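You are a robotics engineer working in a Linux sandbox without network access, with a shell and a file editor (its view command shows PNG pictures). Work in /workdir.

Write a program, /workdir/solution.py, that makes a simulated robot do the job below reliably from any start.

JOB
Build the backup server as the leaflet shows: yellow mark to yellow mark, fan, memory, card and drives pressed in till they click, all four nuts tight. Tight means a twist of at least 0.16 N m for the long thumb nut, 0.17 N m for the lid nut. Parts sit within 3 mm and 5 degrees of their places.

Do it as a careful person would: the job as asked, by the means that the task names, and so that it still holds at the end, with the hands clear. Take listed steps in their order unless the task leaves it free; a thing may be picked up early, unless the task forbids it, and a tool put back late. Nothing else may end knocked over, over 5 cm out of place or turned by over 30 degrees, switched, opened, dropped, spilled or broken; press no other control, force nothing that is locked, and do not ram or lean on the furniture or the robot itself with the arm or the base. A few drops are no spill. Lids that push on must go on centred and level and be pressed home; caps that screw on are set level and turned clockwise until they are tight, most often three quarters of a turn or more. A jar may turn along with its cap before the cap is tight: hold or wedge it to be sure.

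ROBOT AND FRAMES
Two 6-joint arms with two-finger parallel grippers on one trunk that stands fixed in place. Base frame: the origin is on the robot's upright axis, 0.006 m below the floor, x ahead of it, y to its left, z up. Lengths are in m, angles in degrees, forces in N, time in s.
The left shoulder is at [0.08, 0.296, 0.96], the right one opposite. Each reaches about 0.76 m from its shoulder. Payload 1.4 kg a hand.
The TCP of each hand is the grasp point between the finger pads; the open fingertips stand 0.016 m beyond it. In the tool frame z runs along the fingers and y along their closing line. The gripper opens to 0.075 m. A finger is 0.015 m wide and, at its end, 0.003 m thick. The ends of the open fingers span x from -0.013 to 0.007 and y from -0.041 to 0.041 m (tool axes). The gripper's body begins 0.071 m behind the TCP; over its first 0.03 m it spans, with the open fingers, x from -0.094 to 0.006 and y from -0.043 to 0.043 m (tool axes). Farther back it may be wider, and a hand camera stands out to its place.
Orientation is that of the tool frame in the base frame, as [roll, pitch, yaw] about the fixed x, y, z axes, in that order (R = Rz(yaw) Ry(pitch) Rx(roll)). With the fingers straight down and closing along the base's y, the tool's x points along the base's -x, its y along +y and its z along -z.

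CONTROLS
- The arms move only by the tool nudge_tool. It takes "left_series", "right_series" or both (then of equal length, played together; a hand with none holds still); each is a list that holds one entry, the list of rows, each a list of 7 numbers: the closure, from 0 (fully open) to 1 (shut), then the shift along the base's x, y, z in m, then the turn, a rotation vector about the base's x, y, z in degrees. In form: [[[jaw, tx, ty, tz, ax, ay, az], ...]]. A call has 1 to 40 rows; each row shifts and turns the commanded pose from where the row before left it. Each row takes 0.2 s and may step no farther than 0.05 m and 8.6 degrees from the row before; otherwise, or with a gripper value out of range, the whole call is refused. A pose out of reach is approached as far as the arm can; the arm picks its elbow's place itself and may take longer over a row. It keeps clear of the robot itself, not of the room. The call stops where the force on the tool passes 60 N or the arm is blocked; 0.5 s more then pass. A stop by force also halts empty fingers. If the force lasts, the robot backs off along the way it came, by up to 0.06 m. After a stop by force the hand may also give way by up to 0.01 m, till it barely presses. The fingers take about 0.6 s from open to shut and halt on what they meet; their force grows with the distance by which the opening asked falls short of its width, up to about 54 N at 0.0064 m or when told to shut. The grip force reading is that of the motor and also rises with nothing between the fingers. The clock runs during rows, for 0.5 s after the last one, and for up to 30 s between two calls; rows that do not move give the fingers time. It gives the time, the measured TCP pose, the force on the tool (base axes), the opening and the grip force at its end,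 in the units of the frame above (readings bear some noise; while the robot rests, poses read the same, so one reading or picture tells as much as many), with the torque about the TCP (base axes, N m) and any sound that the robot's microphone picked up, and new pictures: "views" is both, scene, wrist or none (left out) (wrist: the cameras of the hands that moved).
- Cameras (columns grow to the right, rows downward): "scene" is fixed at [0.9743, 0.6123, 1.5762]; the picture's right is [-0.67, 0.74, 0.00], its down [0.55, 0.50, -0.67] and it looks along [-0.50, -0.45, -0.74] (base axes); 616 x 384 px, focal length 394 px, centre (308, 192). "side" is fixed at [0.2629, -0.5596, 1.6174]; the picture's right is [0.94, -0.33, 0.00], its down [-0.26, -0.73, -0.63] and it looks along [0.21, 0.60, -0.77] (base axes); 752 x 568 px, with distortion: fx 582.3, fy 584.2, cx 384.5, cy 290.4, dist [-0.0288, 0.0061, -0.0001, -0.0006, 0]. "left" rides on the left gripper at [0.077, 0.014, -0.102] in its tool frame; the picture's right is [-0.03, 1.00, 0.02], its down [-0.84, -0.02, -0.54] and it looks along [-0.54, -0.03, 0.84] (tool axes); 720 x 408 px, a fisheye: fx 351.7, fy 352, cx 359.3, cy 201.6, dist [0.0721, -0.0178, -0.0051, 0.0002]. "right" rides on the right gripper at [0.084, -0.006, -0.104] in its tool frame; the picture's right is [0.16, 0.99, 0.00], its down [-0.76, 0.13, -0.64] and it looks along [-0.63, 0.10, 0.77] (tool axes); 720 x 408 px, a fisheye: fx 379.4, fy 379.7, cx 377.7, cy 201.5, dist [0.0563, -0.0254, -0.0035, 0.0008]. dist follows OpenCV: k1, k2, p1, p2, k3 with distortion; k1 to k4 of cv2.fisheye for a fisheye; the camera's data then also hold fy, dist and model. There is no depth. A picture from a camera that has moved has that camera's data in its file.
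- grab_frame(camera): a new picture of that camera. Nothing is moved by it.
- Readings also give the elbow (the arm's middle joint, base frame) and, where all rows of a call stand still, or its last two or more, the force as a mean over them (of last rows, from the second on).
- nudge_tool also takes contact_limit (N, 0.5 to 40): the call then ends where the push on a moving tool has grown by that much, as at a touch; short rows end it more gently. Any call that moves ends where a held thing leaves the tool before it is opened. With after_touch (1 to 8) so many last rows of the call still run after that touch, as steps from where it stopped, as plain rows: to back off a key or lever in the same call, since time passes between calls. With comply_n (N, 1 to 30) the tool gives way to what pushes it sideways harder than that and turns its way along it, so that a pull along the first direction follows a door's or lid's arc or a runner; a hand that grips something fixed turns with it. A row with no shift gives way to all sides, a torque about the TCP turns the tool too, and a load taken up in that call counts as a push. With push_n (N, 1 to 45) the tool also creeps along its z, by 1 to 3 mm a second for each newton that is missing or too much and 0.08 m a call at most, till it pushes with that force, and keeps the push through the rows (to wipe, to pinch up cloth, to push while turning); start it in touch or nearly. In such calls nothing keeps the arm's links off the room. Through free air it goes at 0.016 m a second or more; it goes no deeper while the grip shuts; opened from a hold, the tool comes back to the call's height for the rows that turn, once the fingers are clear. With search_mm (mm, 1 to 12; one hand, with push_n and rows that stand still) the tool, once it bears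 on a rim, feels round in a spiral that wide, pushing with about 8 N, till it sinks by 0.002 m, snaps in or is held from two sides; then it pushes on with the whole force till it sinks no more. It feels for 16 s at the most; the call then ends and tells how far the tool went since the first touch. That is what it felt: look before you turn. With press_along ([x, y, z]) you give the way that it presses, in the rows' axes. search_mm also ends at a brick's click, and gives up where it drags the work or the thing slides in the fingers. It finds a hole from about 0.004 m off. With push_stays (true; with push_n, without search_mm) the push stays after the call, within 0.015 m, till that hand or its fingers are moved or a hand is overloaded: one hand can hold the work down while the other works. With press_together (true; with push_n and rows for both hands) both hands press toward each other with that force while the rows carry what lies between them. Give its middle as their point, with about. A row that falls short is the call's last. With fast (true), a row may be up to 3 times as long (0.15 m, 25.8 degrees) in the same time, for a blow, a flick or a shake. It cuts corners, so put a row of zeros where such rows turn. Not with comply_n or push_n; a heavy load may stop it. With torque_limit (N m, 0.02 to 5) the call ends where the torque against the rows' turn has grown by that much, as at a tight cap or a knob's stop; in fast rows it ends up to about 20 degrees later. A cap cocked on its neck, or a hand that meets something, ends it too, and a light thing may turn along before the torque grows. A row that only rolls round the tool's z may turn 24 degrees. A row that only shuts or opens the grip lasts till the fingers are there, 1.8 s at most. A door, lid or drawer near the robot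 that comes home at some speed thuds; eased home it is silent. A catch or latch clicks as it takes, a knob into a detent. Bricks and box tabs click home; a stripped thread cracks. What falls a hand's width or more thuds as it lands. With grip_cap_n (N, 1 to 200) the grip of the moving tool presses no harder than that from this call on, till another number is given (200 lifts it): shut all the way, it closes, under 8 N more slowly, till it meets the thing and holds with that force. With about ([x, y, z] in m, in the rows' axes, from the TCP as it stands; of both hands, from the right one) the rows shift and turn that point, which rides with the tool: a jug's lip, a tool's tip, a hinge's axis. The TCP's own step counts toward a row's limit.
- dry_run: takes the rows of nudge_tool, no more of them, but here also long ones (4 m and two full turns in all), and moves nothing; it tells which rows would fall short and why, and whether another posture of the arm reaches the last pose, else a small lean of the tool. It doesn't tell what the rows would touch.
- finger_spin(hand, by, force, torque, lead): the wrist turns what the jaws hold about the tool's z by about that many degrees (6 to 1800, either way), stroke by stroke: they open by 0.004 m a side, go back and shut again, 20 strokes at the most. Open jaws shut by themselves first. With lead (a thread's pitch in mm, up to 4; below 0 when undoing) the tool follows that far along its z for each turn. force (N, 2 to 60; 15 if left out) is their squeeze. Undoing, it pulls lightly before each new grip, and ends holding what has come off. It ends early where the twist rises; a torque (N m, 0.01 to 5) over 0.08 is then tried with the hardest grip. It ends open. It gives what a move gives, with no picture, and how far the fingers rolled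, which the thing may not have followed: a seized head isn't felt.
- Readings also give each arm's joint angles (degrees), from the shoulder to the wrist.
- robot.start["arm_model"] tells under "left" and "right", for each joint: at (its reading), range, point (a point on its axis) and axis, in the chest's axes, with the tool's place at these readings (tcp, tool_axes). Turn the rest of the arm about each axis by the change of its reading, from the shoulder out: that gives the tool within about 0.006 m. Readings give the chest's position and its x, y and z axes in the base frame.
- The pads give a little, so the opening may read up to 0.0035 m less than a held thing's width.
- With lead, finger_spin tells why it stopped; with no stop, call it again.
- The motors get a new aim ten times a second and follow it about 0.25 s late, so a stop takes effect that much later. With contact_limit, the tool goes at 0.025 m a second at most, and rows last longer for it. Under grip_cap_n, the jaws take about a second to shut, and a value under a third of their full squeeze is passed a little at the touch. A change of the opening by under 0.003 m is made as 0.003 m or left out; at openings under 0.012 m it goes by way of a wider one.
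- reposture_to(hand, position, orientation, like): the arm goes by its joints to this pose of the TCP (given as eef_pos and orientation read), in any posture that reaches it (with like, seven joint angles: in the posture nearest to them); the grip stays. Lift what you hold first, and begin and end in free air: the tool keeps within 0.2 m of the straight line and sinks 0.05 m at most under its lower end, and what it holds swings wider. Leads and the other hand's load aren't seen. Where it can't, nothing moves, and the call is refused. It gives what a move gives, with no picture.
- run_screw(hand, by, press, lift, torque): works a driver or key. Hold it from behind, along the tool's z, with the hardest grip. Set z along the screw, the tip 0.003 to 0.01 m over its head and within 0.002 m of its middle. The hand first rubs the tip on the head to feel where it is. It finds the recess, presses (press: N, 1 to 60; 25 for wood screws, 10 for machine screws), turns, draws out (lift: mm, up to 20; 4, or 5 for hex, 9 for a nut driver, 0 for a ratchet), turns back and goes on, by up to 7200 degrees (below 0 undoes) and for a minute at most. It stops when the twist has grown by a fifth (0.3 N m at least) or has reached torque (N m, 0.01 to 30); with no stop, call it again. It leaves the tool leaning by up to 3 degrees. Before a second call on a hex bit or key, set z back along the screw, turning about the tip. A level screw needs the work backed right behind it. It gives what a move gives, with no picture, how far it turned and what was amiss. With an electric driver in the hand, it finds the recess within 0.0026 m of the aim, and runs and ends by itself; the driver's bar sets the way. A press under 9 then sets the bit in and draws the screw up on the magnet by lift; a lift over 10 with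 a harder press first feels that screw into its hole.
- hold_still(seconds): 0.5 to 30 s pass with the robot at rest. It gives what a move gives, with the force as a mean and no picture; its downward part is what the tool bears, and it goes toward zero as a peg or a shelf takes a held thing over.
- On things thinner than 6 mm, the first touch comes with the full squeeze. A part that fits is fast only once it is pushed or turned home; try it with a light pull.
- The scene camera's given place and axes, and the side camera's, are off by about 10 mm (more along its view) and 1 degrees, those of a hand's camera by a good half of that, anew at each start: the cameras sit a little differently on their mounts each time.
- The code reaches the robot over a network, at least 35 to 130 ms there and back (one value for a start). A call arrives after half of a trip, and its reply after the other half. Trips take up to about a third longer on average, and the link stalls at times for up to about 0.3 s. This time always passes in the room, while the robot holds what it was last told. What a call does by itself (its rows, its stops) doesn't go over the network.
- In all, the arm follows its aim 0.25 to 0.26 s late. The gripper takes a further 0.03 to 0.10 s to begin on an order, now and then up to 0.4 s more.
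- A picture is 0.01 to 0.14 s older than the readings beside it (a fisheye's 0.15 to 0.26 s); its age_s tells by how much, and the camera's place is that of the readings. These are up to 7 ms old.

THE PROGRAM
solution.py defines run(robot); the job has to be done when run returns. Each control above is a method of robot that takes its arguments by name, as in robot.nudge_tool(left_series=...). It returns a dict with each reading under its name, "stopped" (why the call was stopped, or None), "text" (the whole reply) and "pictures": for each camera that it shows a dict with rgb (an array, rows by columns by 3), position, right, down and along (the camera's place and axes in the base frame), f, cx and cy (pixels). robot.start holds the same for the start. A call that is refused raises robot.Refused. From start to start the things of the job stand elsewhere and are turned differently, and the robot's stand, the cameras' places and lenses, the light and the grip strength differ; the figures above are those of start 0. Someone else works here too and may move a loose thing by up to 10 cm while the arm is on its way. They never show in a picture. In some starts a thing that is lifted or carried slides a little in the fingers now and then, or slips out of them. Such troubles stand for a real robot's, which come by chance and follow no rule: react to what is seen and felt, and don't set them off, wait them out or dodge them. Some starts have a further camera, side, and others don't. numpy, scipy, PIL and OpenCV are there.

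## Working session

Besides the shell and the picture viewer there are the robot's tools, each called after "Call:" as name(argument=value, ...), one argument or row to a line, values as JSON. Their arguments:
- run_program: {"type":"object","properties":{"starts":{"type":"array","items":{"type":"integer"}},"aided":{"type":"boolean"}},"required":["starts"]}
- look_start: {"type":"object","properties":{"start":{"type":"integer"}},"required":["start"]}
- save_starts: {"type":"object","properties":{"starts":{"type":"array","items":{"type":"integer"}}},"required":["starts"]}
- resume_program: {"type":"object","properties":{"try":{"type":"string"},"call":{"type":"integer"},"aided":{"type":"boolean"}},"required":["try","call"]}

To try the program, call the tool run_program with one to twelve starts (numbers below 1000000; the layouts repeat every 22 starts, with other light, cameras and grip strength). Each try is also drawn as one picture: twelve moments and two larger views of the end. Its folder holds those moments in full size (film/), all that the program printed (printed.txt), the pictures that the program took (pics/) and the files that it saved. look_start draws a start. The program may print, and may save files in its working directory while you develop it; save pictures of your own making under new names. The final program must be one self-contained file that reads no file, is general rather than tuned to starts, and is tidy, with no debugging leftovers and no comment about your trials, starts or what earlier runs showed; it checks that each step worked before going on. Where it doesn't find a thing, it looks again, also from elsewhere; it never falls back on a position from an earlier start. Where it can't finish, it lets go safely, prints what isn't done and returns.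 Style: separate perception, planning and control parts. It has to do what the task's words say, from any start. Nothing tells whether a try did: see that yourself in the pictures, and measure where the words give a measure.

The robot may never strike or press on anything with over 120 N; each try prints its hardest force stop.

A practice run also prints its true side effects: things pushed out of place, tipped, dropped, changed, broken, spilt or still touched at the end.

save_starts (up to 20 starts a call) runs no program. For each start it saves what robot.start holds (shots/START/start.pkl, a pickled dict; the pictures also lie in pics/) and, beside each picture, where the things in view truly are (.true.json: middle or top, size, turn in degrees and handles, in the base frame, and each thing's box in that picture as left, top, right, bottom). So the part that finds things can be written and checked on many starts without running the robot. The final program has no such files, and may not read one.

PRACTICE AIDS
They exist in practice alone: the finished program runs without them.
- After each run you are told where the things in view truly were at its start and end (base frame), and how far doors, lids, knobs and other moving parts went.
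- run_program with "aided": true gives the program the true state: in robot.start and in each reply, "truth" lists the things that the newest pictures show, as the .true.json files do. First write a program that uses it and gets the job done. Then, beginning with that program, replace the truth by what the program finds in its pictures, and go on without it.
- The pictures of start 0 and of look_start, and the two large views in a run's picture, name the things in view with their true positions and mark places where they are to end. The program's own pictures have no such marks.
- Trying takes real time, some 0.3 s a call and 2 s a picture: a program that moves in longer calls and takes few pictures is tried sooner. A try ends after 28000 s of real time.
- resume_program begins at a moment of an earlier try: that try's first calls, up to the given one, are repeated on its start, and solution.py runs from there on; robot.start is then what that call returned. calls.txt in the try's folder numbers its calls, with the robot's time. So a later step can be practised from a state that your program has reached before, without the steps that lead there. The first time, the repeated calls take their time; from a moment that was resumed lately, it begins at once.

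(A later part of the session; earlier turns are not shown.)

```bash
cd /workdir; cat src/e_scene.py src/h_paths.py
```

```text
# =============================================================================
# Perception: keeping track of the scene
# =============================================================================

TABLE_TOP = Model([box((-12, 1000), 1100, (-100, 0), TABLE)], spacing=500)
LEAFLET = Model([box((x, x + 50), 215, (0, min(x + 55, 285)), WHITE) for x in range(0, 350, 50)], spacing=500)

# How far a thing may have slid unnoticed, by what bears it.
ON_TABLE, AT_REST = doubt((10, 10, 0), (0, 0, 4)), doubt((9, 9, 2), (4, 4, 8))
IN_SEAT, IN_FINGERS = doubt(3, 4), doubt((3, 0.3, 3), (0.6, 5, 0.4))


class Scene:
    """The arms, the table and the things of the job, kept up to date from readings and pictures."""

    def __init__(self, start):
        self.belief = Belief()
        self.arms = [Arm(self.belief, name, start) for name in ('left', 'right')]
        self.size = Numbers(self.belief, [1.0], [0.045])
        self.table = Node(self.belief, None, shift(z=0.74), doubt((0, 0, 12), 0))
        self.frame = Thing(self.belief, FRAME, self.size)
        self.board = Thing(self.belief, PARTS_BOARD, self.size)
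        self.lid_board = Thing(self.belief, LID_BOARD, Numbers(self.belief, [1.0], [0.045]))
        self.parts = [Thing(self.belief, seat.kind, self.size) for seat in SEATS]
        self.things = [self.frame, self.board, self.lid_board] + self.parts
        self.sink, self.lid = (part for part in self.parts if part.kind in (SINK, LID))
        self.edge, self.leaflet = shift(0.11), shift(2)
        self.false_finds = []
        self.random, self.variety = np.random.default_rng(0), 0.0

    @property
    def scale(self):
        return self.size.values[0]

    def read(self, reply):
        for arm in self.arms:
            arm.read(reply)

    def varied(self, costs):
        """Costs with some chance added, so that what has failed is next tried in another way."""
        return costs + self.variety * self.random.random(np.shape(costs))

    def other(self, arm):
        return self.arms[arm is self.arms[0]]

    def bodies(self, without=()):
        """The table and what is known to be on it or in the hands."""
        things = [thing for thing in self.things if thing.found and thing not in without]
        return [thing.body() for thing in things] + [self.leaflet_body(), Body(TABLE_TOP, self.table.pose @ self.edge, 1.0)]

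    def leaflet_body(self):
        return Body(LEAFLET, self.table.pose @ self.leaflet, 1.0)

    def overhang(self, points):
        """How far points lie beyond the table's near edge."""
        return (self.edge[:3, 3] - points) @ self.edge[:3, 0]

    def clashes(self, thing):
        """Whether a thing would take up much of the same room as something else."""
        def share_inside(a, b):
            points = carry(inverse(b.pose) @ a.pose, a.model.skin * a.scale) / b.scale
            return np.mean(b.model.distance(points, 0.01) < 2 * MM)

        own, others = thing.body(), [other.body() for other in [self.frame] + self.parts if other.found and other is not thing]
        shares = [max(share_inside(own, other), share_inside(other, own)) for other in others]
        return max(shares + [share_inside(own, self.leaflet_body())]) > 0.3

    def loose_parts(self):
        return [part for part in self.parts if part.parent in (self.table, self.board)]

    def riders(self, thing):
        return [part for part in self.parts if part.parent is thing]

    def landmarks(self):
        """The frame, and the topmost of the large parts built into it."""
        return [self.frame] + [part for part in (self.sink, self.lid) if part.parent is self.frame][-1:]

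    def landmarks_near(self, point):
        things = self.frame, self.board, self.lid_board, self.lid
        return [thing for thing in things if thing.parent is self.table and norm(thing.middle - point) < 0.25]

    def seat_pose(self, seat):
        """Where a part belongs. The fan's seat goes with the heat sink, which has some play."""
        place = shift(*np.array(seat.place) * MM * self.scale)
        if seat.kind is FAN and self.sink.parent is self.frame:
            place = shift(*self.sink.local[:2, 3], place[2, 3]) @ turn(Z, heading(self.sink.local[:, 0]))
        return self.frame.pose @ place


class Sight:
    """A picture just taken by an arm's camera, to be compared with the scene."""

    def __init__(self, scene, arm, picture):
        self.scene, self.arm, self.view = scene, arm, View(picture)

    def as_seen(self, bodies):
        to_camera = inverse(self.arm.camera.pose)
        return [body._replace(pose=to_camera @ body.pose) for body in bodies]

    @property
    def hands(self):
        return self.as_seen([arm.body() for arm in self.scene.arms])

    @cached_property
    def past_hands(self):
        """The picture, blanked where the hands are in the way."""
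        return np.where(self.view.covered(self.hands)[..., None], np.float32(np.nan), self.view.image)

    def expected(self, stride):
        """The depth and the colour that the known things would give the picture."""
        rays = self.view.rays(self.view.grid(stride))
        depth, colours = cast(self.as_seen(self.scene.bodies()) + self.hands, rays.reshape(-1, 3))[:2]
        return depth.astype(np.float32).reshape(rays.shape[:2]), colours.reshape(rays.shape[:2])

    def relative(self, node, scaled):
        """A node's pose in the camera's axes, and how its look changes with each unknown."""
        camera, origin = self.arm.camera, node.pose[:3, 3]
        pose = inverse(camera.pose) @ node.pose
        slopes = step_axes(camera.pose).T @ (node.slopes(origin) - camera.slopes(origin))
        if scaled:
            slopes[:3, node.size.slots] = -pose[:3, 3:] / node.scale
        return pose, slopes

    def believe(self, node, fit, error, scaled=True):
        """Takes a fit into the belief; the error is that of the model."""
        scale = node.scale if scaled else 1

        def measure():
            pose, slopes = self.relative(node, scaled)
            pose[:3, 3] *= scale / node.scale if scaled else 1
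            return step_between(pose, fit.pose), slopes

        information = fit.information @ inverse(np.eye(6) + error @ fit.information)
        self.scene.belief.fuse(measure, information, rounds=3 if norm(measure()[0][:3]) > 4 * MM else 1)

    def fit_fingers(self):
        """Learns how the camera sits on the hand."""
        error = doubt(0.4, 0.15)
        covariance = self.scene.belief.doubt(self.relative(self.arm.tool, False)[1]) + error
        hand, = self.as_seen([self.arm.body()])
        start = rough_fit(self.view, hand, [], self.view.image, covariance)
        fit = fine_fit(self.view, hand._replace(pose=start), [], hand.pose, covariance)
        if fit.score > 0.65:
            self.believe(self.arm.tool, fit, error, scaled=False)
        return fit

    def model_error(self, thing):
        """How far a fit may be off because edges lie a little otherwise than modelled: most of all in depth."""
        middle, radius = carry(inverse(self.arm.camera.pose), thing.middle), thing.kind.model.radius
        blur = (0.2 * MM + 0.0007 * norm(middle)) / radius
        return doubt(0.2, np.degrees(0.6 * blur)) + np.pad(np.outer(middle, middle) * blur ** 2, (0, 3))

    def fit(self, thing, leeway=None):
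        """Looks for a thing near where it is believed to be, or a leeway (its parent's axes) farther."""
        covariance = self.scene.belief.doubt(self.relative(thing, True)[1]) + doubt(0.3, 0.2)
        if leeway is not None:
            axes = step_axes(inverse(self.arm.camera.pose) @ thing.base)
            covariance = covariance + axes @ leeway @ axes.T
        body, *others, table = self.as_seen([thing.body()] + self.scene.bodies(without=[thing]))
        others.append(table._replace(pose=table.pose @ shift(z=-0.03)))
        start = rough_fit(self.view, body, others, self.past_hands, covariance)
        return fine_fit(self.view, body._replace(pose=start), others + self.hands, body.pose, covariance + self.model_error(thing))

    def take(self, thing, fit):
        """Believes a fit that is good enough, and tells whether it was. A black thing shows few of its edges."""
        good = fit.score > (0.36 if thing.kind is FAN else 0.5)
        if good:
            self.believe(thing, fit, self.model_error(thing))
        return good


def track(sights, thing):
    """Brings a thing's pose up to date, and tells whether it was seen. It may have slid on what bears it."""
    scene = sights[0].scene
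    leeways = {scene.frame: IN_SEAT, **{arm.tool: IN_FINGERS for arm in scene.arms}}
    leeway = leeways.get(thing.parent, AT_REST if thing in scene.parts else ON_TABLE)

    def gain(sight):
        fit, moved = sight.fit(thing), sight.fit(thing, leeway)
        return (moved.score - max(fit.score, 0.53)) * (moved.count > max(0.7 * fit.count, 25))

    if max(map(gain, sights)) > 0.07:
        thing.loosen(leeway)
    return any([sight.take(thing, sight.fit(thing)) for sight in sights])


# =============================================================================
# Planning: room for the hands, and ways between poses
# =============================================================================

class Setback(Exception):
    """A step has not worked, or can't be done as things stand."""


FULL_OPENING = 0.075
FINGER_REACH = 16 * MM
NEAR = 0.025
TRUNK = Body(Model([box((-200, 125), 240, (0, 1050), ROOM)], spacing=500), np.eye(4), 1.0)


@lru_cache(maxsize=None)
def hand_spheres(arm, opening, swelling=0.04):
    """Spheres (x, y, z, radius) that fill the hand at an opening in mm, swollen away from the fingertips."""
    edges = hand_model(arm.side, opening).points / MM
    tips = edges[:, 2] > -8
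    rows = [(*point, 0) for point in np.vstack([thinned(edges[tips], 5), thinned(edges[~tips], 12)])]
    filling = ((-5, 3, -5, 3), (-6, 5, -20, 5), (-22, 3, -20, 3), (-5, 9, -36, 8), (-22, 6, -36, 5),
               (-38, 4, -40, 3), (-4, 13, -54, 11), (-20, 13, -56, 9), (-3, 12, -71, 12))
    rows += [(x, a * (y + opening / 2), z, radius) for (x, y, z, radius), a in pairs(filling, SIDES)]
    rows += [(x, y, -82, 12) for x, y in pairs(np.linspace(-85, -2, 6), np.linspace(-34, 34, 5))]
    rows += [(-44, 0, z, radius) for z, radius in ((-120, 48), (-165, 42), (-200, 42))]
    lens = carry(arm.camera.local, [(a * 0.012, 0, -0.014) for a in SIDES]) / MM
    rows += [(*point, 22) for point in lens] + [(x, 0, -120, 20) for x in (20, 50)]
    rows = np.array(rows) * MM
    rows[:, 3] += swelling * np.minimum(FINGER_REACH - rows[:, 2], 0.1)
    return rows


def placed(spheres, poses):
    """The spheres carried to each of the poses."""
    result = np.empty((len(poses),) + spheres.shape, np.float32)
    result[..., :3], result[..., 3] = carry(poses, spheres[:, :3]), spheres[:, 3]
    return result


def skin_spheres(thing, pose=np.eye(4)):
    return np.pad(carry(pose, thing.kind.model.skin * thing.scale), ((0, 0), (0, 1)))


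def arm_spheres(arm, angles, opening, loaded=True):
    """Spheres that fill the forearm and the hand with its load, for each row of angles."""
    joints = arm.linkage.forward(angles + arm.linkage.offsets.values)[1]
    elbow, wrist, flange = joints[2:5, 0]
    links = np.stack([*np.linspace(elbow, wrist, 6), (wrist + flange) / 2], 1)
    spheres = [hand_spheres(arm, round(opening / MM))] + ([skin_spheres(arm.load, arm.load.local)] if arm.load and loaded else [])
    return np.concatenate([placed(np.vstack(spheres), arm.linkage.pose_at(angles)),
                           np.insert(links, 3, [0.045] * 6 + [0.058], axis=2)], 1)


def taken_by(arm):
    return arm_spheres(arm, arm.linkage.angles[None], arm.opening)[0]


def gaps(spheres, bodies):
    """For each row of spheres its least gap to the bodies, up to NEAR."""
    flat = spheres.reshape(-1, 4)
    result = np.full(len(flat), NEAR)
    bottoms = flat[:, 2] - flat[:, 3]
    for model, pose, scale in bodies:
        corners = carry(pose, model.corners * scale)
        low, high = corners.min(0) - NEAR, corners.max(0) + NEAR
        near = np.flatnonzero(bottoms < high[2])
        x, y, _, radii = flat[near].T
        near = near[(x + radii > low[0]) & (x - radii < high[0]) & (y + radii > low[1]) & (y - radii < high[1])]
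        if len(near):
            radii = flat[near, 3]
            apart = model.distance(carry(inverse(pose), flat[near, :3]) / scale, (NEAR + radii.max()) / scale)
            result[near] = np.minimum(result[near], apart * scale - radii)
    return result.reshape(spheres.shape[:2]).min(1)


def sphere_gaps(rows, others):
    """For each row of spheres its least gap to those of the other arm, up to NEAR; thick parts count as thicker."""
    def close_to(spheres, group):
        low, high = (group[:, :3] - group[:, 3:]).min(0), (group[:, :3] + group[:, 3:]).max(0)
        return spheres[(np.maximum(low - spheres[:, :3], spheres[:, :3] - high) < spheres[:, 3:] + NEAR).all(1)]

    result, others = np.full(len(rows), NEAR), others * (1, 1, 1, 1.35)
    for index, row in enumerate(rows * (1, 1, 1, 1.35)):
        mine, theirs = close_to(row, others)[:, None], close_to(others, row)
        result[index] = (norm(mine[..., :3] - theirs[:, :3]) - mine[..., 3] - theirs[:, 3]).min(initial=NEAR)
    return result


def hand_gaps(arm, poses, openings, bodies, swelling=0.04):
    """The least gap between the hand and the bodies at each pose, with its opening."""
    openings = np.broadcast_to(np.round(np.minimum(openings, FULL_OPENING) / MM).astype(int), len(poses))
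    result = np.zeros(len(poses))
    for opening in np.unique(openings):
        chosen = np.flatnonzero(openings == opening)
        for batch in np.array_split(chosen, 1 + len(chosen) // 400):
            result[batch] = gaps(placed(hand_spheres(arm, opening, swelling), poses[batch]), bodies)
    return result


def strain(arm, poses, reserve=0.5):
    """A cost that grows near the joints' limits; it is infinite where less than the reserve is left."""
    angles = arm.linkage.angles_for(poses)
    slack = np.minimum(angles - JOINT_LOW, JOINT_HIGH - angles) / (2, 3, 3, 2, 3, 3)
    stretch = 1 - np.cos(np.radians(np.maximum(angles[..., 2], 0) / 2)) / np.cos(np.radians(JOINT_LOW[2] / 2))
    slack[..., 2] = np.minimum(slack[..., 2], stretch * (UPPER_ARM + FOREARM) / (5 * MM))
    return np.where(slack.min(-1) >= reserve, 4 * np.exp(-0.55 * np.maximum(slack, 0)).sum(-1), np.inf)


def outward(arm, point):
    """The level direction from the arm's root to a point."""
    return unit((point - arm.linkage.root) * (1, 1, 0))


def polar_pose(arm, inward, radius, height, tilt=0, lean=0, roll=0):
    """A tool pose by its bearing and distance from the arm's root, mirrored for the left arm."""
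    mirror = -arm.side
    place = shift(*arm.linkage.root[:2], height) @ turn(Z, mirror * inward) @ shift(radius)
    return place @ turn(Y, -tilt) @ turn(X, mirror * lean) @ turn(Z, mirror * roll) @ turn(Y, 180)


def raised(arm, pose, height, reserve=1.0):
    """The pose that much higher, tilted or drawn in as little as the arm needs to get there."""
    away = outward(arm, pose[:3, 3])
    choices = sorted(pairs((0, 6, -6, 12, -12, 20, -20, 35), (0, 0.015, 0.04, 0.09)), key=lambda c: abs(c[0]) + 400 * c[1])
    for tilt, pull in choices:
        result = shift(*Z * height - away * pull) @ turned_about(pose, pose[:3, 3], np.cross(away, Z), tilt)
        if np.isfinite(strain(arm, result, reserve)):
            return result
    return pose


def joint_line(arm, start, end, stride):
    """Angles from start (left out) to end, in steps that move the hand by about the stride."""
    steps = steps_through(arm.linkage.forward(np.linspace(start, end, 7))[0])
    count = int(6 * max(norm(steps[:, :3]).max(), 0.2 * norm(steps[:, 3:]).max()) / stride) + 1
    return np.linspace(start, end, count + 1)[1:]


def route(scene, arm, goal, opening):
    """Joint angles to pass through, so that the tool comes to the goal without touching anything."""
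    if not np.isfinite(strain(arm, goal, 0)):
        raise Setback(f'the {arm.name} arm cannot reach that far')
    neighbour, opening = taken_by(scene.other(arm)), max(opening, arm.opening)
    bodies = scene.bodies(without=[arm.load]) + [TRUNK]
    heights = 0.03, 0.06, 0.1, 0.15, 0.21
    sides = [[end] + [raised(arm, end, height) for height in heights] for end in (arm.linkage.pose, goal)]
    stops = arm.linkage.angles_for(np.array(sides[0] + sides[1]))
    first, last = 0, len(sides[0])
    stops[first] = arm.linkage.angles
    drawn_in = (stops[first] + stops[last]) / 2
    drawn_in[1:4] = arm.linkage.angles_for(polar_pose(arm, 0, 0.28, 0.98))[1:4]
    stops = np.vstack([stops, drawn_in])
    places = arm.linkage.pose_at(stops)[:, :3, 3]

    def room(angles):
        spheres = arm_spheres(arm, angles, opening)
        return np.minimum(gaps(spheres, bodies), sphere_gaps(spheres, neighbour))

    at_ends = room(stops[[first, last]])

    @lru_cache(maxsize=None)
    def shortfall(a, b):
        if a == b:
            return 0.0
        angles = joint_line(arm, stops[a], stops[b], 0.018)
        from_ends = norm(arm.linkage.pose_at(angles)[:, None, :3, 3] - places[[first, last]])
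        return (np.minimum(0.02, (at_ends + 0.2 * from_ends).min(1) - 2 * MM) - room(angles)).max()

    ways = [(first, a, via, b, last) for a, b in pairs(range(last), range(last, 2 * last)) for via in (a, 2 * last)]
    ways.sort(key=lambda way: scene.varied(10 * norm(np.diff(places[list(way)], axis=0)).sum()))
    for allowance in 0, 0.005, 0.011:
        for way in ways:
            if all(shortfall(way[k], way[k + 1]) <= allowance for k in (0, 3, 1, 2)):
                return stops[list(dict.fromkeys(way))]
    raise Setback(f'the {arm.name} arm finds no free way')


def vantages(scene, arm, points, elevations, distances):
    """Tool poses, best first, from which the arm's camera sees the points, and from another side than the other's."""
    other, middle = scene.other(arm), points.mean(0)
    bearings = turn(Z, np.arange(0, 360, 20))[:, None] @ turn(Y, 90 + np.array(elevations)) @ turn(Z, -90)
    eyes = (shift(*middle) @ bearings.reshape(-1, 1, 4, 4) @ np.array([shift(z=-d) for d in distances])).reshape(-1, 4, 4)
    bodies, seen = scene.bodies(without=[arm.load]), 0.0
    for point in points:
        blockers = [body._replace(pose=shift(*-point) @ body.pose) for body in bodies + [other.body()]]
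        seen = seen + np.isinf(cast(blockers, unit(eyes[:, :3, 3] - point))[0]) / len(points)
    alike = eyes[:, :3, 2] @ unit(middle - other.camera.pose[:3, 3])
    costs = 2 * np.square(alike) - 2 * np.log(seen + 0.05) + 15 * norm(eyes[:, :3, 3] - middle)
    tools = eyes[:, None] @ turn(Z, np.arange(0, 360, 30)) @ turn(X, -18) @ inverse(arm.camera.local)
    costs, tools = (scene.varied(costs)[:, None] + 0.3 * strain(arm, tools, 1)).ravel(), tools.reshape(-1, 4, 4)
    neighbour = taken_by(other) + (0, 0, -0.02, 0.02)
    order = np.argsort(costs)[:np.isfinite(costs).sum()]
    for batch in np.array_split(order, 1 + len(order) // 40):
        spheres = arm_spheres(arm, arm.linkage.angles_for(tools[batch]), FULL_OPENING)
        for index in np.flatnonzero(gaps(spheres, bodies + [TRUNK]) > 0.02):
            if sphere_gaps(spheres[index][None], neighbour)[0] > 0.02:
                yield tools[batch[index]]
```

```bash
cd /workdir; cat src/i_grasps.py src/j_itinerary.py
```

```text
# =============================================================================
# Planning: grasps
# =============================================================================

# Tool poses in a thing's axes, the widths between the fingers, and how much worse than the best each is.
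Grasps = namedtuple('Grasps', 'poses widths costs')
Hold = namedtuple('Hold', 'arm pose width')
APPROACH = 0.035
PICK_SPREAD, RELEASE_SPREAD = 0.016, 0.007
PADS, FINGERTIPS = 0.008 * Z, FINGER_REACH * Z
THIN = MEMORY, CARD
ON_EDGE = *THIN, DRIVE


@lru_cache(maxsize=None)
def grasps_of(arm, kind, scale):
    """All the ways in which the hand can close on a kind of thing."""
    rows = []
    for (middle, width, line, bites, cost), sign, lean in pairs(kind.pinches, SIDES, range(-180, 180, 10)):
        along = turn(line, lean)[:3, :3] @ (-X if line is Z else -Z)
        for rank, bite in enumerate(bites):
            pose = shift(*np.array(middle) * scale * MM + along * (bite * MM - FINGER_REACH))
            pose[:3, :3] = np.array([np.cross(sign * line, along), sign * line, along]).T
            if sign > 0 or not kind.round:
                rows.append((pose, width * scale * MM, cost + 0.5 * rank))
    poses, widths, costs = map(np.array, zip(*rows))
    body = [Body(kind.model, np.eye(4), scale)]
    free = hand_gaps(arm, poses, widths + 3 * MM, body) > -0.5 * MM
    for back in 0.5 * APPROACH, APPROACH:
        free &= hand_gaps(arm, poses @ shift(z=-back), widths + PICK_SPREAD, body) > 0
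    return Grasps(poses[free], widths[free], costs[free])


def crowding_costs(arm, poses, costs, openings, bodies, squeeze=0.0):
    """The costs of tool poses (any array of them), raised by how little room there is to come to them."""
    openings, costs = np.broadcast_to(openings, poses.shape[:-2]), costs + np.zeros(poses.shape[:-2])
    for back in 0, 0.7 * APPROACH:
        left = np.isfinite(costs)
        costs[left] += np.where(hand_gaps(arm, poses[left] @ shift(z=-back), openings[left], bodies) > -squeeze, 0, np.inf)
    left = np.isfinite(costs)
    costs[left] += np.logaddexp(0, -hand_gaps(arm, poses[left], openings[left], bodies, 0.16) / (2.5 * MM))
    return costs


def holding_costs(arm, poses, openings, bodies, rise, squeeze=0.0):
    """How awkward tool poses are to come to, to close or open at, and to rise from."""
    costs = strain(arm, poses) + 0.3 * (strain(arm, poses @ shift(z=-APPROACH), 0.2) + strain(arm, shift(z=rise) @ poses, 0.2))
    return crowding_costs(arm, poses, costs, openings, bodies + [TRUNK], squeeze)


def slant(poses):
    """How far the fingers are from pointing straight down, in degrees."""
    return np.degrees(np.arccos(np.clip(-poses[..., 2, 2], -1, 1)))


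def grasps_for(arm, thing):
    return grasps_of(arm, thing.kind, round(thing.scale * 50) / 50)


def present_hold(arm):
    return Hold(arm, inverse(arm.load.local), arm.opening + 2 * MM)


def twins_of(thing):
    """The turns that leave a thing as it is; a round one's begin where its y is level."""
    up = thing.pose[2, :3]
    return thing.kind.twins @ turn(Z, heading(up) if thing.kind.round else 0)


def squared(kind, local):
    """The pose, in the tool's axes, that a part takes when the pads close on it at a slant."""
    faces = local[:3, :3] * np.sign(local[1, :3])
    face = unit(Y - local[1, 2] * local[:3, 2]) if kind.round else faces[:, faces[1].argmax()]
    pinched = PADS if abs(face @ local[:3, 2]) > 0.7 else PADS - face * ((PADS - local[:3, 3]) @ face)
    return shift(y=-pinched[1]) @ turned_about(local, pinched, unit(np.cross(face, Y)), angle_between(face, Y))


def opening_for(width):
    return np.minimum(1.15 * width + PICK_SPREAD, FULL_OPENING)


def pick_costs(scene, arm, part, without=()):
    """For each grasp the cost of taking the part from where it lies, and the tool's pose in the part's axes.

    Where the arm cannot come square to the part, it may come tipped or turned a little: the part then gives."""
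    grasps, bodies = grasps_for(arm, part), scene.bodies(without=[part, *without])
    costs, poses = np.full(len(grasps.costs), np.inf), grasps.poses.copy()
    pads = part.pose @ twins_of(part)[:, None] @ grasps.poses @ shift(*PADS)
    stiffness = 2.5 if part.kind in ON_EDGE else 0.7
    skews = sorted((stiffness * ((tip / 8) ** 2 + (twist / 9) ** 2), tip, twist) for tip, twist in pairs(range(-24, 25, 8), range(-24, 25, 12)))
    for extra, tip, twist in skews:
        if costs.min() > extra + 2:
            trials = turn(Z, twist) @ pads @ turn(X, tip)
            trials[..., 3] = pads[..., 3]
            trials = trials @ shift(*-PADS)
            found = holding_costs(arm, trials, opening_for(grasps.widths), bodies, 0.035) + np.square(slant(trials) / 60) + extra
            better = found.min(0) < costs
            costs[better], poses[better] = found.min(0)[better], inverse(part.pose) @ trials[found.argmin(0), range(len(costs))][better]
    return scene.varied(costs + grasps.costs), poses


def leverage_costs(seat, poses):
    """How much worse a part goes into its seat with each grasp than with one straight over its middle."""
    off_centre = norm(carry(poses, [FINGERTIPS])[:, 0, :2])
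    return np.square(slant(poses) / 18) + seat.clicks * (off_centre / 0.024) ** (4 if seat.kind in THIN else 2)


def seat_costs(scene, arm, part, seat, poses, widths):
    """For each twin of the part and each grasp the cost of putting the part into the seat."""
    tools = scene.seat_pose(seat) @ part.kind.twins[:, None] @ poses
    costs = holding_costs(arm, tools, widths + RELEASE_SPREAD, scene.bodies(without=[part]), (seat.depth + 15) * MM, 3 * MM)
    return costs + leverage_costs(seat, poses)


def widest_stroke(scene, nut, seat):
    """The hold on a nut, and the falling angles about its stud, with which a hand can turn it farthest at a go."""
    bodies, pinch = scene.bodies(without=[nut]), nut.kind.pinches[0]
    angles, options = np.arange(720, 0, -15), []
    for arm, lean in pairs(scene.arms, (0, 8, 16, 25, 34)):
        tips = (pinch.middle[2] * scene.scale - pinch.bites[0]) * MM
        hold = Hold(arm, shift(z=tips) @ turn(Y, 180 - lean) @ shift(z=-FINGER_REACH), pinch.width * scene.scale * MM)
        poses = scene.seat_pose(seat) @ turn(Z, angles) @ hold.pose
        costs, own = holding_costs(arm, poses, hold.width + PICK_SPREAD, bodies, 0.01), scene.varied(lean / 8)
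        for first, last in itertools.combinations(range(len(angles)), 2):
            options.append((own + costs[first:last + 1].sum() / 3 - (last - first), hold, angles[first:last + 1]))
    cost, hold, angles = cheapest(options)
    if not np.isfinite(cost):
        raise Setback(f'no hand can turn the {nut.kind.name}')
    return hold, angles


def touch_on(scene, part, seat, aside=np.zeros(3)):
    """The hold in which shut fingertips stand best on the top of a part, crosswise if it is narrow."""
    top = shift(*aside + part.kind.model.corners[:, 2].max() * scene.scale * Z)
    poses = top @ turn(Z, range(0, 360, 15))[:, None] @ turn(Y, range(150, 211, 10)) @ shift(z=-FINGER_REACH)
    poses, bodies = poses.reshape(-1, 4, 4), scene.bodies(without=[part])
    costs = np.array([holding_costs(arm, part.pose @ poses, 0.0, bodies, 0.02) for arm in scene.arms])
    costs += np.square(slant(poses) / 12) + 2 * np.square(poses[:, :3, 0] @ unit(np.array(seat.slot, float)))
    if not np.isfinite(costs.min()):
        raise Setback(f'no hand gets to the top of the {part.kind.name}')
    side, index = np.unravel_index(costs.argmin(), costs.shape)
    return Hold(scene.arms[side], poses[index], 0.0)


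# =============================================================================
# Planning: a part's way to its seat, by way of the table or the other hand if need be
# =============================================================================

DETOUR = 6.0
SEAT, STAND, LAY, HAND_OVER = 'seat', 'stand', 'lay', 'hand over'
# The cost of the whole way, the hold it begins with, what is done first, and with which twin, resting pose or hold.
Move = namedtuple('Move', 'cost hold action target')
DETOURS = {STAND: (SINK, FAN, LID, THUMB_NUT, LID_NUT), LAY: (THUMB_NUT, LID_NUT), HAND_OVER: (PROCESSOR, SINK, FAN, *ON_EDGE)}
AROUND_HAND = np.moveaxis(np.mgrid[-160:170:6, -110:110:6, -290:80:6], 0, -1).astype(np.float32) * MM


def reach_costs(arm, places):
    """How awkward it is to take hold of something at each of these places from above."""
    tilts = np.arange(0, 60, 8)
    poses = turn(Z, heading((places - arm.linkage.root).T))[:, None] @ turn(Y, 180 - tilts)
    poses[..., :3, 3] = places[:, None] + 0.04 * Z
    return (strain(arm, poses) + np.square(tilts / 16)).min(1)


def resting_poses(scene, part, giver, takers, bodies, lie):
    """Poses in which the giver can leave a part in the open for one of the takers, and how cramped each is."""
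    def disc(radius):
        return cv2.getStructuringElement(cv2.MORPH_ELLIPSE, (2 * int(radius / CELL) + 1,) * 2)

    heights, outline = ground(bodies, CHART + scene.table.pose[:3, 3]), carry(lie, part.kind.model.skin) * (1, 1, 0)
    level = cv2.morphologyEx(heights, cv2.MORPH_GRADIENT, disc(min(outline.max(0)[:2].min(), 0.05) + 0.02)) < 1.5 * MM
    floor = (heights < scene.table.pose[2, 3] + 0.01) & (ground([scene.frame.body()], CHART) == 0) & (scene.overhang(CHART) < 0)
    if scene.lid.parent is scene.frame:
        floor |= abs(heights - scene.lid.pose[2, 3]) < 6 * MM
    aside, boards = CHART @ scene.edge[:3, 1], [thing.middle @ scene.edge[:3, 1] for thing in scene.things[:3] if thing.found]
    cells = 3 * np.argwhere((level & floor & (aside > min(boards) - 0.1) & (aside < max(boards) + 0.1))[::3, ::3])
    places = (CHART + heights[..., None] * Z)[tuple(cells.T)]
    turns = turn(Z, range(0, 360, 15))
    feet = places[:, None, None] + carry(turns, thinned(outline, 0.012))
    under = np.ravel_multi_index(np.rint((feet - CHART[0, 0]) / CELL).astype(int).T[:2], heights.shape, 'clip').T
    costs = np.exp(np.minimum(scene.overhang(feet).max(-1) / 0.012 + 3, 9))
    for margin, weight in (0.01, 3000), (0.028, 80), (0.055, 25):
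        costs += weight * np.maximum(cv2.dilate(heights, disc(margin)).ravel()[under].max(-1) - places[:, 2:] - MM, 0)
    taking = np.min([reach_costs(arm, places) + grasps.costs.min() for arm, grasps in takers.items()], 0)
    chosen = []
    for index in np.argsort(costs.min(1) + taking + 0.4 * reach_costs(giver, places))[:400]:
        if len(chosen) < 10 and all(norm(places[index] - places[other]) > 0.035 for other in chosen):
            chosen.append(index)
    if not chosen:
        raise Setback(f'there is no room to set the {part.kind.name} down')
    poses = np.array([shift(*places[index]) for index in chosen])[:, None] @ turns @ lie
    return poses.reshape(-1, 4, 4), costs[chosen].ravel()


def set_down_costs(scene, arm, part, poses, widths, takers, bodies, lie=np.eye(4)):
    """For each grasp the least cost of leaving the part for one of the takers' grasps, and the resting pose for that."""
    rests, costs = resting_poses(scene, part, arm, takers, bodies, lie)
    taking = []
    for taker, (grasps, spans, onward) in takers.items():
        onward = onward + np.square(slant(lie @ grasps) / 60)
        best = np.argsort(onward)[:16]
        taking.append(onward[best] + holding_costs(taker, rests[:, None] @ grasps[best], opening_for(spans[best]), bodies, 0.035))
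    costs = scene.varied(costs + np.hstack(taking).min(1))
    rests, costs = (array[costs <= costs.min() + 12] for array in (rests, costs))
    costs = costs[:, None] + holding_costs(arm, rests[:, None] @ poses, widths + PICK_SPREAD, bodies, 0.025, MM)
    return costs.min(0) + np.square(slant(lie @ poses) / 40), rests[costs.argmin(0)]


def grasps_all_round(arm, part):
    """The grasps on a part; those on a round one from four sides."""
    (poses, widths, costs), sides = grasps_for(arm, part), turn(Z, range(0, 360, 90 if part.kind.round else 360))
    return Grasps((sides[:, None] @ poses).reshape(-1, 4, 4), *np.tile([widths, costs], len(sides)))


@lru_cache(maxsize=None)
def room_round(arm):
    """The gap to the half-open hand, at each point of a grid in the tool's axes."""
    room = np.ones(AROUND_HAND.shape[:3], np.float32)
    for sphere in hand_spheres(arm, 24).astype(np.float32):
        room = np.minimum(room, norm(AROUND_HAND - sphere[:3]) - 1.35 * sphere[3])
    return room


def meeting_poses(scene):
    """Poses, turned every way, that a part may have between the two hands."""
    random, poses = np.random.default_rng(0), np.tile(np.eye(4), (6000, 1, 1))
    poses[:, :3, :3] = Rotation.from_quat(random.standard_normal((len(poses), 4))).as_matrix()
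    poses[:, :3, 3] = random.uniform((0.3, -0.1, 0.17), (0.48, 0.1, 0.26), (len(poses), 3))
    return scene.table.pose @ poses


def meeting_ease(scene, arm, poses):
    """How easily (0 to 1) the arm holds a part, for each grasp and each meeting pose."""
    meetings = meeting_poses(scene)
    costs = [strain(arm, meetings @ pose) + 0.3 * strain(arm, meetings @ (pose @ shift(z=-APPROACH))) for pose in poses]
    return np.exp(-0.6 * np.float32(costs))


def meeting_pose(scene, giving, taking):
    """Where a part can best pass from one hold to the other, if anywhere."""
    holds, bodies = (giving, taking), scene.bodies(without=[giving.arm.load]) + [TRUNK]
    ease = np.prod([meeting_ease(scene, hold.arm, [hold.pose])[0] for hold in holds], 0)
    for pose in meeting_poses(scene)[np.argsort(-ease)[:min(np.count_nonzero(ease), 60)]]:
        a, b = (arm_spheres(arm, arm.linkage.angles_for(pose @ grasp @ [shift(), shift(z=-APPROACH)]), opening_for(width), False)
                for arm, grasp, width in holds)
        if gaps(np.hstack([a, b]), bodies).min() > 0.02 and sphere_gaps(a, b[0]).min() > 0:
            return pose
    return None


class Itinerary:
    """What it costs to get a part into a seat from any grasp: at once, by setting it down, or by handing it over."""

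    def __init__(self, scene, part, seat):
        self.scene, self.part, self.seat = scene, part, seat
        self.grasps, self.direct = {arm: grasps_all_round(arm, part) for arm in scene.arms}, {}
        for arm in scene.arms:
            poses, widths, costs = grasps_for(arm, part)
            self.direct[arm] = np.resize(self.seating(arm, poses, widths)[0] + costs, len(self.grasps[arm].costs))
        self.least = min(costs.min() for costs in self.direct.values())

    def seating(self, arm, poses, widths):
        """For each grasp the cost of seating the part with it, and the twin of the seat for that."""
        costs = seat_costs(self.scene, arm, self.part, self.seat, poses, widths)
        return costs.min(0), self.part.kind.twins[costs.argmin(0)]

    @cached_property
    def ease(self):
        return {arm: meeting_ease(self.scene, arm, grasps.poses) for arm, grasps in self.grasps.items()}

    def handovers(self, arm, poses, ease):
        """The cost of passing the part from each of these grasps to each of the other hand's."""
        other, rows = self.scene.other(arm), []
        for pose in poses:
            spheres = placed(hand_spheres(other, 24), inverse(pose) @ self.grasps[other].poses)
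            cells = np.moveaxis(spheres[..., :3] - AROUND_HAND[0, 0, 0], -1, 0) / (6 * MM)
            rows.append((map_coordinates(room_round(arm), cells, order=1, cval=1) - 1.35 * spheres[..., 3]).min(1))
        choice = ease @ self.ease[other].T
        costs = DETOUR + 8 * np.exp(-np.array(rows) / (7 * MM)) + 1 / (choice + 0.01)
        return np.where((np.array(rows) > 3 * MM) & (choice > 0.1), costs, np.inf)

    @cached_property
    def relayed(self):
        """For each grasp the cost of getting to the seat with up to two handovers."""
        left, right = self.scene.arms
        links, costs = self.handovers(left, self.grasps[left].poses, self.ease[left]), self.direct
        for _ in range(2):
            onward = {left: (links + costs[right]).min(1), right: (links.T + costs[left]).min(1)}
            costs = {arm: np.minimum(self.direct[arm], self.grasps[arm].costs + onward[arm]) for arm in onward}
        return costs

    def handing_over(self, arm, poses, widths):
        """For each grasp the cost of getting to the seat by way of the other hand, and that hand's hold."""
        other = self.scene.other(arm)
        costs = self.handovers(arm, poses, meeting_ease(self.scene, arm, poses)) + self.relayed[other]
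        return costs.min(1), [Hold(other, self.grasps[other].poses[k], self.grasps[other].widths[k]) for k in costs.argmin(1)]

    def standing(self, arm, poses, widths):
        """For each grasp the cost of getting to the seat by standing the part somewhere, and the resting pose."""
        takers = {taker: grasps._replace(costs=self.direct[taker] + DETOUR) for taker, grasps in self.grasps.items()}
        return set_down_costs(self.scene, arm, self.part, poses, widths, takers, self.scene.bodies(without=[self.part]))

    def laying(self, arm, poses, widths):
        """The same for a nut that is first laid on its side, so that it can be taken at a slant and then stood up."""
        part, onward = self.part, self.least + 2 * DETOUR + 4
        takers = {taker: grasps._replace(costs=np.where(abs(slant(grasps.poses) - 45) < 6, grasps.costs + onward, np.inf))
                  for taker, grasps in self.grasps.items()}
        radius, _, length = part.kind.model.corners.max(0) * part.scale
        lie, spins = shift(-length / 2, 0, radius) @ turn(Y, 90), turn(Z, -heading(poses[:, :3, 2].T))
        costs, rests = set_down_costs(self.scene, arm, part, spins @ poses, widths, takers, self.scene.bodies(without=[part]), lie)
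        return costs, rests @ spins

    def moves(self, action, arm, grasps):
        """The moves of one sort from these grasps, the best first."""
        poses, widths, costs = grasps
        held = inverse([squared(self.part.kind, local) for local in inverse(poses)])
        onward = {SEAT: self.seating, STAND: self.standing, LAY: self.laying, HAND_OVER: self.handing_over}[action]
        further, targets = onward(arm, held, widths)
        for k in np.argsort(costs + further)[:min(np.isfinite(costs + further).sum(), 12)]:
            if action != HAND_OVER or meeting_pose(self.scene, Hold(arm, held[k], widths[k]), targets[k]) is not None:
                yield Move(costs[k] + further[k], Hold(arm, poses[k], widths[k]), action, targets[k])

    def best_move(self, starts):
        """The best first move from any of these grasps, given for each arm."""
        moves = [Move(np.inf, None, None, None)]
        floor = self.least + min((grasps.costs.min() for grasps in starts.values()), default=np.inf)
        for (action, detours), arm in pairs(((SEAT, 0), (STAND, 1.2), (HAND_OVER, 2), (LAY, 3)), starts):
            if cheapest(moves).cost > floor + detours * DETOUR and (action == SEAT or self.part.kind in DETOURS[action]):
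                moves += itertools.islice(self.moves(action, arm, starts[arm]), 1)
        return cheapest(moves)

    def best_hold(self):
        """The hold that is best in the seat itself."""
        arm = min(self.direct, key=lambda arm: self.direct[arm].min())
        best = self.scene.varied(self.direct[arm]).argmin()
        return Hold(arm, self.grasps[arm].poses[best], self.grasps[arm].widths[best])

    def from_rest(self):
        starts = {}
        for arm in self.scene.arms:
            costs, poses = pick_costs(self.scene, arm, self.part)
            able = np.isfinite(costs)
            if able.any():
                starts[arm] = Grasps(poses[able], grasps_for(arm, self.part).widths[able], costs[able])
        return self.best_move(starts)

    def from_hold(self, hold):
        return self.best_move({hold.arm: Grasps(hold.pose[None], np.array([hold.width]), np.zeros(1))})
```

```bash
cd /workdir; cat src/l_rig.py src/m_hands.py
```

```text
# =============================================================================
# Control: moving the arms and the fingers
# =============================================================================

MOST_ROWS = 40
JOINT_STIFFNESS = np.array([1.4, 1.3, 1.5, 0.19, 0.19, 0.19])  # N m for a degree
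MOST_SAG = np.array([1.3, 1.8, 2.8, 1.8, 1.5, 1.5])
TO_ROW = np.repeat([1, 180 / np.pi], 3)
FULL_GRIP = 200


class Rig:
    """The robot's controls. Poses given to it are true ones; it allows for sag and for the readings' errors."""

    def __init__(self, robot, scene):
        self.robot, self.scene = robot, scene
        self.closure = {arm: 0.0 for arm in scene.arms}
        self.command = {arm: arm.reading for arm in scene.arms}
        self.sag = {arm: np.zeros(6) for arm in scene.arms}
        self.clicked = self.fell_short = False

    def nudge(self, steps, **options):
        """One call with each arm's steps. The robot leaves out what follows a row that it cannot finish."""
        series = {arm.name + '_series': [np.insert(own * TO_ROW, 0, self.closure[arm], axis=1).tolist()]
                  for arm, own in steps.items()}
        reply = self.robot.nudge_tool(**series, **options)
        self.scene.read(reply)
        self.clicked |= bool(re.search('heard.*(snap|click)', reply['text']))
        shortfall = re.search(r'(\w+) hand out of reach.*?row (\d+).*?short by ([\d.]+) m', reply['text'])
        self.fell_short = bool(shortfall)
        for arm, own in steps.items():
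            if shortfall:
                own = own[:int(shortfall[2])].copy()
                own[-1] *= 1 - (shortfall[1] == arm.name) * min(1, float(shortfall[3]) / (norm(own[-1, :3]) + 1e-6))
            self.command[arm] = reduce(stepped, own, self.command[arm])
            if reply['stopped']:
                self.command[arm], self.sag[arm] = arm.reading, np.zeros(6)
        if reply['stopped']:
            raise Setback(reply['stopped'].split(';')[0])
        return reply

    def play(self, commands, stride=0.04, **options):
        """Takes the commands of one arm or both through poses, in rows no longer than the stride."""
        steps = np.zeros((len(commands), max(len(poses) for poses in commands.values()), 6))
        for own, (arm, poses) in zip(steps, commands.items()):
            own[:len(poses)] = steps_through([self.command[arm], *poses])
        widest = np.radians(16 if options.get('fast') else min(8.2, 1000 * stride))
        shares = np.maximum(norm(steps[..., :3]) / stride, norm(steps[..., 3:]) / widest).max(0).astype(int) + 1
        steps = np.repeat(steps / shares[:, None], shares, axis=1)
        for batch in np.array_split(steps, 1 + (shares.sum() - 1) // MOST_ROWS, axis=1):
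            reply = self.nudge(dict(zip(commands, batch)), **options)
            if self.fell_short:
                break
        return reply

    def wait(self, arms, rows=1, **options):
        return self.play({arm: [self.command[arm]] * rows for arm in arms}, **options)

    def sweep(self, arms, stations):
        """Takes cameras through stations high over the table, and gives the replies with their pictures."""
        replies = []
        for pair in stations:
            goals = {arm: polar_pose(arm, *station) for arm, station in zip(self.scene.arms, pair) if arm in arms}
            self.swing({arm: [arm.linkage.angles, arm.linkage.backward(goal)] for arm, goal in goals.items()})
            replies.append(self.wait(arms, views='wrist'))
        return replies

    def sights(self, arms):
        pictures = self.wait(arms, views='wrist')['pictures']
        return [Sight(self.scene, arm, pictures[arm.name]) for arm in arms]

    def look(self, arms, things):
        """Brings things up to date from new pictures, and gives those that were seen."""
        sights = self.sights(arms)
        return [thing for thing in things if track(sights, thing)]

    def open(self, arm, width=FULL_OPENING):
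        self.closure[arm] = max(0.0, 1 - width / FULL_OPENING)
        if abs(arm.opening - width) > MM:
            self.wait([arm], 2)

    def shut(self, arm, force):
        self.closure[arm] = 1.0
        self.wait([arm], 3, grip_cap_n=force)

    def learn_sag(self, arm):
        """Takes the gap between command and reading, if sag can explain it, as the one at which the tool presses on nothing."""
        gap = arm.linkage.backward(self.command[arm]) - arm.linkage.angles
        self.sag[arm] = gap / max(1, *abs(gap) / MOST_SAG)

    def commands_for(self, arm, angles):
        """The commands for these angles. An elbow that would be too straight is bent so that the hand stays on its line."""
        angles = angles + self.sag[arm]
        angles = angles + np.maximum(JOINT_LOW[2] - angles[..., 2:3], 0) * (0, -0.49, 1, -0.51, 0, 0)
        return arm.linkage.forward(np.clip(angles, JOINT_LOW, JOINT_HIGH))[0]

    def swing(self, ways):
        """Takes one arm or both through joint angles in free air, gently at both ends."""
        commands = {}
        for arm, stops in ways.items():
            angles = np.vstack([stops[0]] + [joint_line(arm, a, b, 0.028) for a, b in zip(stops, stops[1:])])
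            eased = [angles[:2].mean(0), *angles[1:-1], angles[-2:].mean(0), angles[-1]]
            commands[arm] = self.commands_for(arm, np.array(eased))
        self.play(commands)
        for arm in ways:
            self.learn_sag(arm)
            self.command[arm] = arm.linkage.forward(arm.linkage.angles + self.sag[arm])[0]

    def travel(self, arm, goal, opening=None):
        """Goes to a pose by a free way; an empty hand can take a new opening as it goes."""
        stops = route(self.scene, arm, goal, opening or 0.0)
        if opening is not None:
            self.closure[arm] = max(0.0, 1 - opening / FULL_OPENING)
        self.swing({arm: stops})
        if self.fell_short and norm(step_between(arm.tool.pose, goal)[:3]) > 0.02:
            raise Setback(f'the {arm.name} arm is hindered by the robot itself')

    def lead(self, paths, stride=0.01, force=np.zeros(3), at=np.zeros(3), **options):
        """Takes one tool or both straight through poses. Held up there, a tool would exert the force at that point."""
        commands = {}
        for arm, poses in paths.items():
            angles = arm.linkage.angles_for(np.array([arm.tool.pose, *poses]) @ inverse(arm.tool.local))
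            wound = force @ np.degrees(arm.linkage.twists(at)[:3]) / JOINT_STIFFNESS
            commands[arm] = self.commands_for(arm, angles[1:] + arm.linkage.angles - angles[0] + wound)
        return self.play(commands, stride, **options)

    def haul(self, paths):
        """Leads tools that drag something over the table, and then makes up for how far they trail."""
        self.lead(paths, 0.006)
        aims = {arm: poses[-1] for arm, poses in paths.items()}
        for _ in range(2):
            aims = {arm: stepped(aims[arm], step_between(arm.tool.pose, poses[-1]) * (0.7, 0.7, 0, 0, 0, 0.7))
                    for arm, poses in paths.items()}
            self.lead({arm: [aim] for arm, aim in aims.items()}, 0.006)

    def settle(self, arm, goal, tolerance=0.5 * MM, tries=6):
        """Goes straight to a pose in free air, and makes up for sag and friction till the readings agree."""
        for _ in range(tries):
            if norm(step_between(arm.tool.pose, goal) * (1, 1, 0.5, 0.06, 0.06, 0.06)) > tolerance:
                self.lead({arm: [goal]})
                self.learn_sag(arm)


# =============================================================================
# Control: taking things and letting them go
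# =============================================================================

GRIP_FORCES = {PROCESSOR: 12}
PRESSES = 12, 22, 32, 42, 50


class Hands:
    """What the hands can do with the things of the job."""

    def __init__(self, rig):
        self.rig, self.scene = rig, rig.scene

    def park(self, arm):
        pose = polar_pose(arm, -35, 0.25, 0.99)
        if norm(step_between(arm.tool.pose, pose)[:3]) > 0.03:
            self.rig.travel(arm, pose)

    def watch(self, arm, points):
        """Brings a free hand's camera to where it sees the points, and tells whether there was such a place."""
        for pose in itertools.islice(vantages(self.scene, arm, points, (22, 35, 50), (0.2, 0.245, 0.285, 0.33)), 6):
            with suppress(Setback):
                self.rig.travel(arm, pose, FULL_OPENING)
                return True
        return False

    def examine(self, arms, part):
        """Looks at a part in the server from where these hands are, or else from better places; tells whether it was seen."""
        things = dict.fromkeys(self.scene.landmarks() + [part])
        points = carry(shift(z=2 * MM) @ part.pose, thinned(part.kind.model.corners, part.kind.model.radius) * 1.1 * part.scale)
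        return bool(arms) and part in self.rig.look(arms, things) or any(
            self.watch(arm, points) and part in self.rig.look([arm], things) for arm in self.scene.arms)

    def reach_for(self, hold, part):
        """Puts the open fingers round a part, looking on the way."""
        rig, scene, arm, planned = self.rig, self.scene, hold.arm, part.pose @ hold.pose
        rig.travel(arm, planned @ shift(z=-APPROACH), opening_for(hold.width))
        part.loosen(0.05 * AT_REST)
        if part not in rig.look([arm], scene.landmarks_near(part.middle) + [part]) and part in scene.loose_parts():
            scene.false_finds.append((part.kind, part.pose[:3, 3]))
            part.parent = None
            raise Setback(f'the {part.kind.name} is no longer where it was')
        if norm(step_between(planned, part.pose @ hold.pose)[:3]) > 0.018:
            raise Setback(f'the {part.kind.name} has been moved')
        rig.settle(arm, part.pose @ hold.pose @ shift(z=-0.8 * APPROACH), 1.5 * MM, 3)
        rig.settle(arm, part.pose @ hold.pose @ shift(z=-6 * MM), 1.5 * MM, 2)
        rig.look([arm], [part])
        rig.settle(arm, part.pose @ hold.pose, 0.6 * MM, 5)
        if norm(step_between(arm.tool.pose, part.pose @ hold.pose)[:3] * (1, 1, 0.6)) > 5 * MM:
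            self.withdraw(arm)
            raise Setback(f'the fingers do not get round the {part.kind.name}')

    def grip(self, hold, part):
        """Shuts the fingers on a part, and opens them again unless they find it as wide as it should be."""
        arm = hold.arm
        self.rig.shut(arm, GRIP_FORCES.get(part.kind, FULL_GRIP))
        if not max(hold.width - 5 * MM, 1.5 * MM) < arm.opening < hold.width + 2.5 * MM:
            self.rig.open(arm, hold.width + PICK_SPREAD)
            self.withdraw(arm)
            part.loosen(doubt(4, 8))
            raise Setback(f'the fingers have missed the {part.kind.name}')

    def adopt(self, arm, part):
        """Takes it that the part rides in the hand from now on, squared up by the pads."""
        local = squared(part.kind, inverse(arm.tool.pose) @ part.pose)
        part.put(arm.tool, arm.tool.pose @ local, doubt((2.5, 1, 3.5), (1.5, 3, 1)))
        arm.load = part

    def take(self, hold, part):
        self.park(self.scene.other(hold.arm))
        self.reach_for(hold, part)
        self.grip(hold, part)
        self.adopt(hold.arm, part)

    def pick(self, hold, part):
        """Takes a part and lifts it, straight up as far as the arm can."""
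        arm = hold.arm
        self.take(hold, part)
        self.rig.lead({arm: [raised(arm, arm.tool.pose, height, 0) for height in (0.012, 0.024, 0.036)]}, 0.007)
        self.check_load(arm)

    def check_load(self, arm):
        """Sees how the part sits in the fingers, if it still does."""
        part = arm.load
        part.loosen(doubt((1.5, 0.1, 1.5), (0.5, 3, 0.3)))
        if not self.rig.look([arm], [part]):
            part.loosen(doubt((6, 0.5, 6), (2, 20, 2)))
            self.rig.look([arm], [part])
        if arm.opening < 1.2 * MM:
            arm.load = part.parent = None
            raise Setback(f'the {part.kind.name} has slipped out of the fingers')

    def hand_over(self, arm, taking):
        """Passes the part to the other hand in the air."""
        part, giving = arm.load, present_hold(arm)
        self.park(taking.arm)
        meeting = meeting_pose(self.scene, giving, taking)
        if meeting is None:
            raise Setback('the hands have no room to meet')
        self.rig.travel(arm, meeting @ giving.pose)
        with suppress(Setback):
            self.rig.travel(taking.arm, part.pose @ taking.pose @ shift(z=-2 * APPROACH), taking.width + 2 * PICK_SPREAD)
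            self.rig.look(self.scene.arms, [part])
        self.reach_for(taking, part)
        self.grip(taking, part)
        self.let_go(arm, taking.arm.tool, PICK_SPREAD)
        self.adopt(taking.arm, part)
        self.park(arm)
        self.check_load(taking.arm)

    def set_down(self, arm, rest):
        """Leaves the part in a pose in the open."""
        rig, scene, part = self.rig, self.scene, arm.load
        self.park(scene.other(arm))
        rig.travel(arm, shift(z=0.025) @ rest @ inverse(part.local))
        rig.look([arm], dict.fromkeys(scene.landmarks_near(rest[:3, 3]) + scene.landmarks()))
        self.check_load(arm)
        rig.settle(arm, shift(z=6 * MM) @ rest @ inverse(part.local), MM, 3)
        rig.lead({arm: [shift(z=-3 * MM) @ rest @ inverse(part.local)]}, 0.003)
        rig.lead({arm: [rest @ inverse(part.local)]}, 0.003, -2.5 * Z, part.middle)
        self.let_go(arm, scene.table, PICK_SPREAD)
        rig.look([arm], [part])

    def let_go(self, arm, support, spread=RELEASE_SPREAD):
        """Leaves the part to what now bears it."""
        part = arm.load
        self.rig.lead({arm: [arm.tool.pose]})
        part.ride_on(support, doubt(1, 1.5))
        arm.load = None
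        self.rig.open(arm, arm.opening + spread + 2 * MM)
        self.withdraw(arm)

    def slide(self, thing, way):
        """Takes hold of the frame or the parts board, and slides it over the table."""
        rig, holds = self.rig, sliding_holds(self.scene, thing, way)
        arms = [hold.arm for hold in holds]
        for arm in self.scene.arms:
            self.park(arm)
        for arm, grasp, width in holds:
            rig.travel(arm, raised(arm, thing.pose @ grasp @ shift(z=-APPROACH), 0.02), width + 2 * PICK_SPREAD)
            if not rig.look([arm], [thing]) or norm(step_between(way[0], thing.pose)[:3]) > 0.025:
                raise Setback(f'the {thing.kind.name} is no longer where it was')
        for (arm, grasp, _), back in pairs(holds, (0.8 * APPROACH, 0)):
            rig.settle(arm, thing.pose @ grasp @ shift(z=-back), MM, 3)
        try:
            for arm, _, width in holds:
                rig.shut(arm, 25 if len(holds) > 1 else 45)
                if abs(arm.opening - width) > 6 * MM:
                    raise Setback(f'the fingers have missed the {thing.kind.name}')
            moves = swept([thing.pose, *way[1:]]) @ inverse(thing.pose)
            rig.haul({arm: moves @ arm.tool.pose for arm in arms})
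            thing.local = inverse(thing.base) @ moves[-1] @ thing.pose
        finally:
            thing.loosen(ON_TABLE)
            rig.lead({arm: [arm.tool.pose] for arm in arms})
            for arm, _, width in holds:
                rig.open(arm, width + 2 * PICK_SPREAD)
                self.withdraw(arm)
        rig.look(arms, [thing])
        for arm in arms:
            self.park(arm)

    def withdraw(self, arm):
        """Draws the fingers back along their length, as far as the arm can."""
        poses = arm.tool.pose @ np.array([shift(z=-share * APPROACH) for share in (0.4, 0.8, 1.1)])
        self.rig.lead({arm: poses[:max(1, np.isfinite(strain(arm, poses, 0)).sum())]})

    def press_on(self, arm, point):
        """Presses down at a point that the hand or its load touches, harder and harder till something clicks.

        Tells whether the robot itself was in the way of that."""
        rig, pose = self.rig, arm.tool.pose
        with suppress(Setback):
            for force in PRESSES:
                rig.lead({arm: [pose]}, 0.008, -force * Z, point)
                if rig.clicked or rig.fell_short or pose[2, 3] - arm.tool.pose[2, 3] > (10 + 0.2 * force) * MM:
                    break
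        hindered = rig.fell_short and not rig.clicked
        rig.lead({arm: [shift(z=min(arm.tool.pose[2, 3] + 4 * MM - pose[2, 3], 0)) @ pose]}, 0.03)
        return hindered

    def touch(self, hold, part):
        """Stands the shut fingertips on a part."""
        rig, arm = self.rig, hold.arm
        self.park(self.scene.other(arm))
        rig.travel(arm, part.pose @ hold.pose @ shift(z=-0.02), 0.04)
        rig.look([arm], self.scene.landmarks() + [part])
        rig.shut(arm, FULL_GRIP)
        rig.settle(arm, shift(z=4 * MM) @ part.pose @ hold.pose, MM, 4)
        rig.lead({arm: [shift(z=-3 * MM) @ part.pose @ hold.pose]}, 0.003)
```

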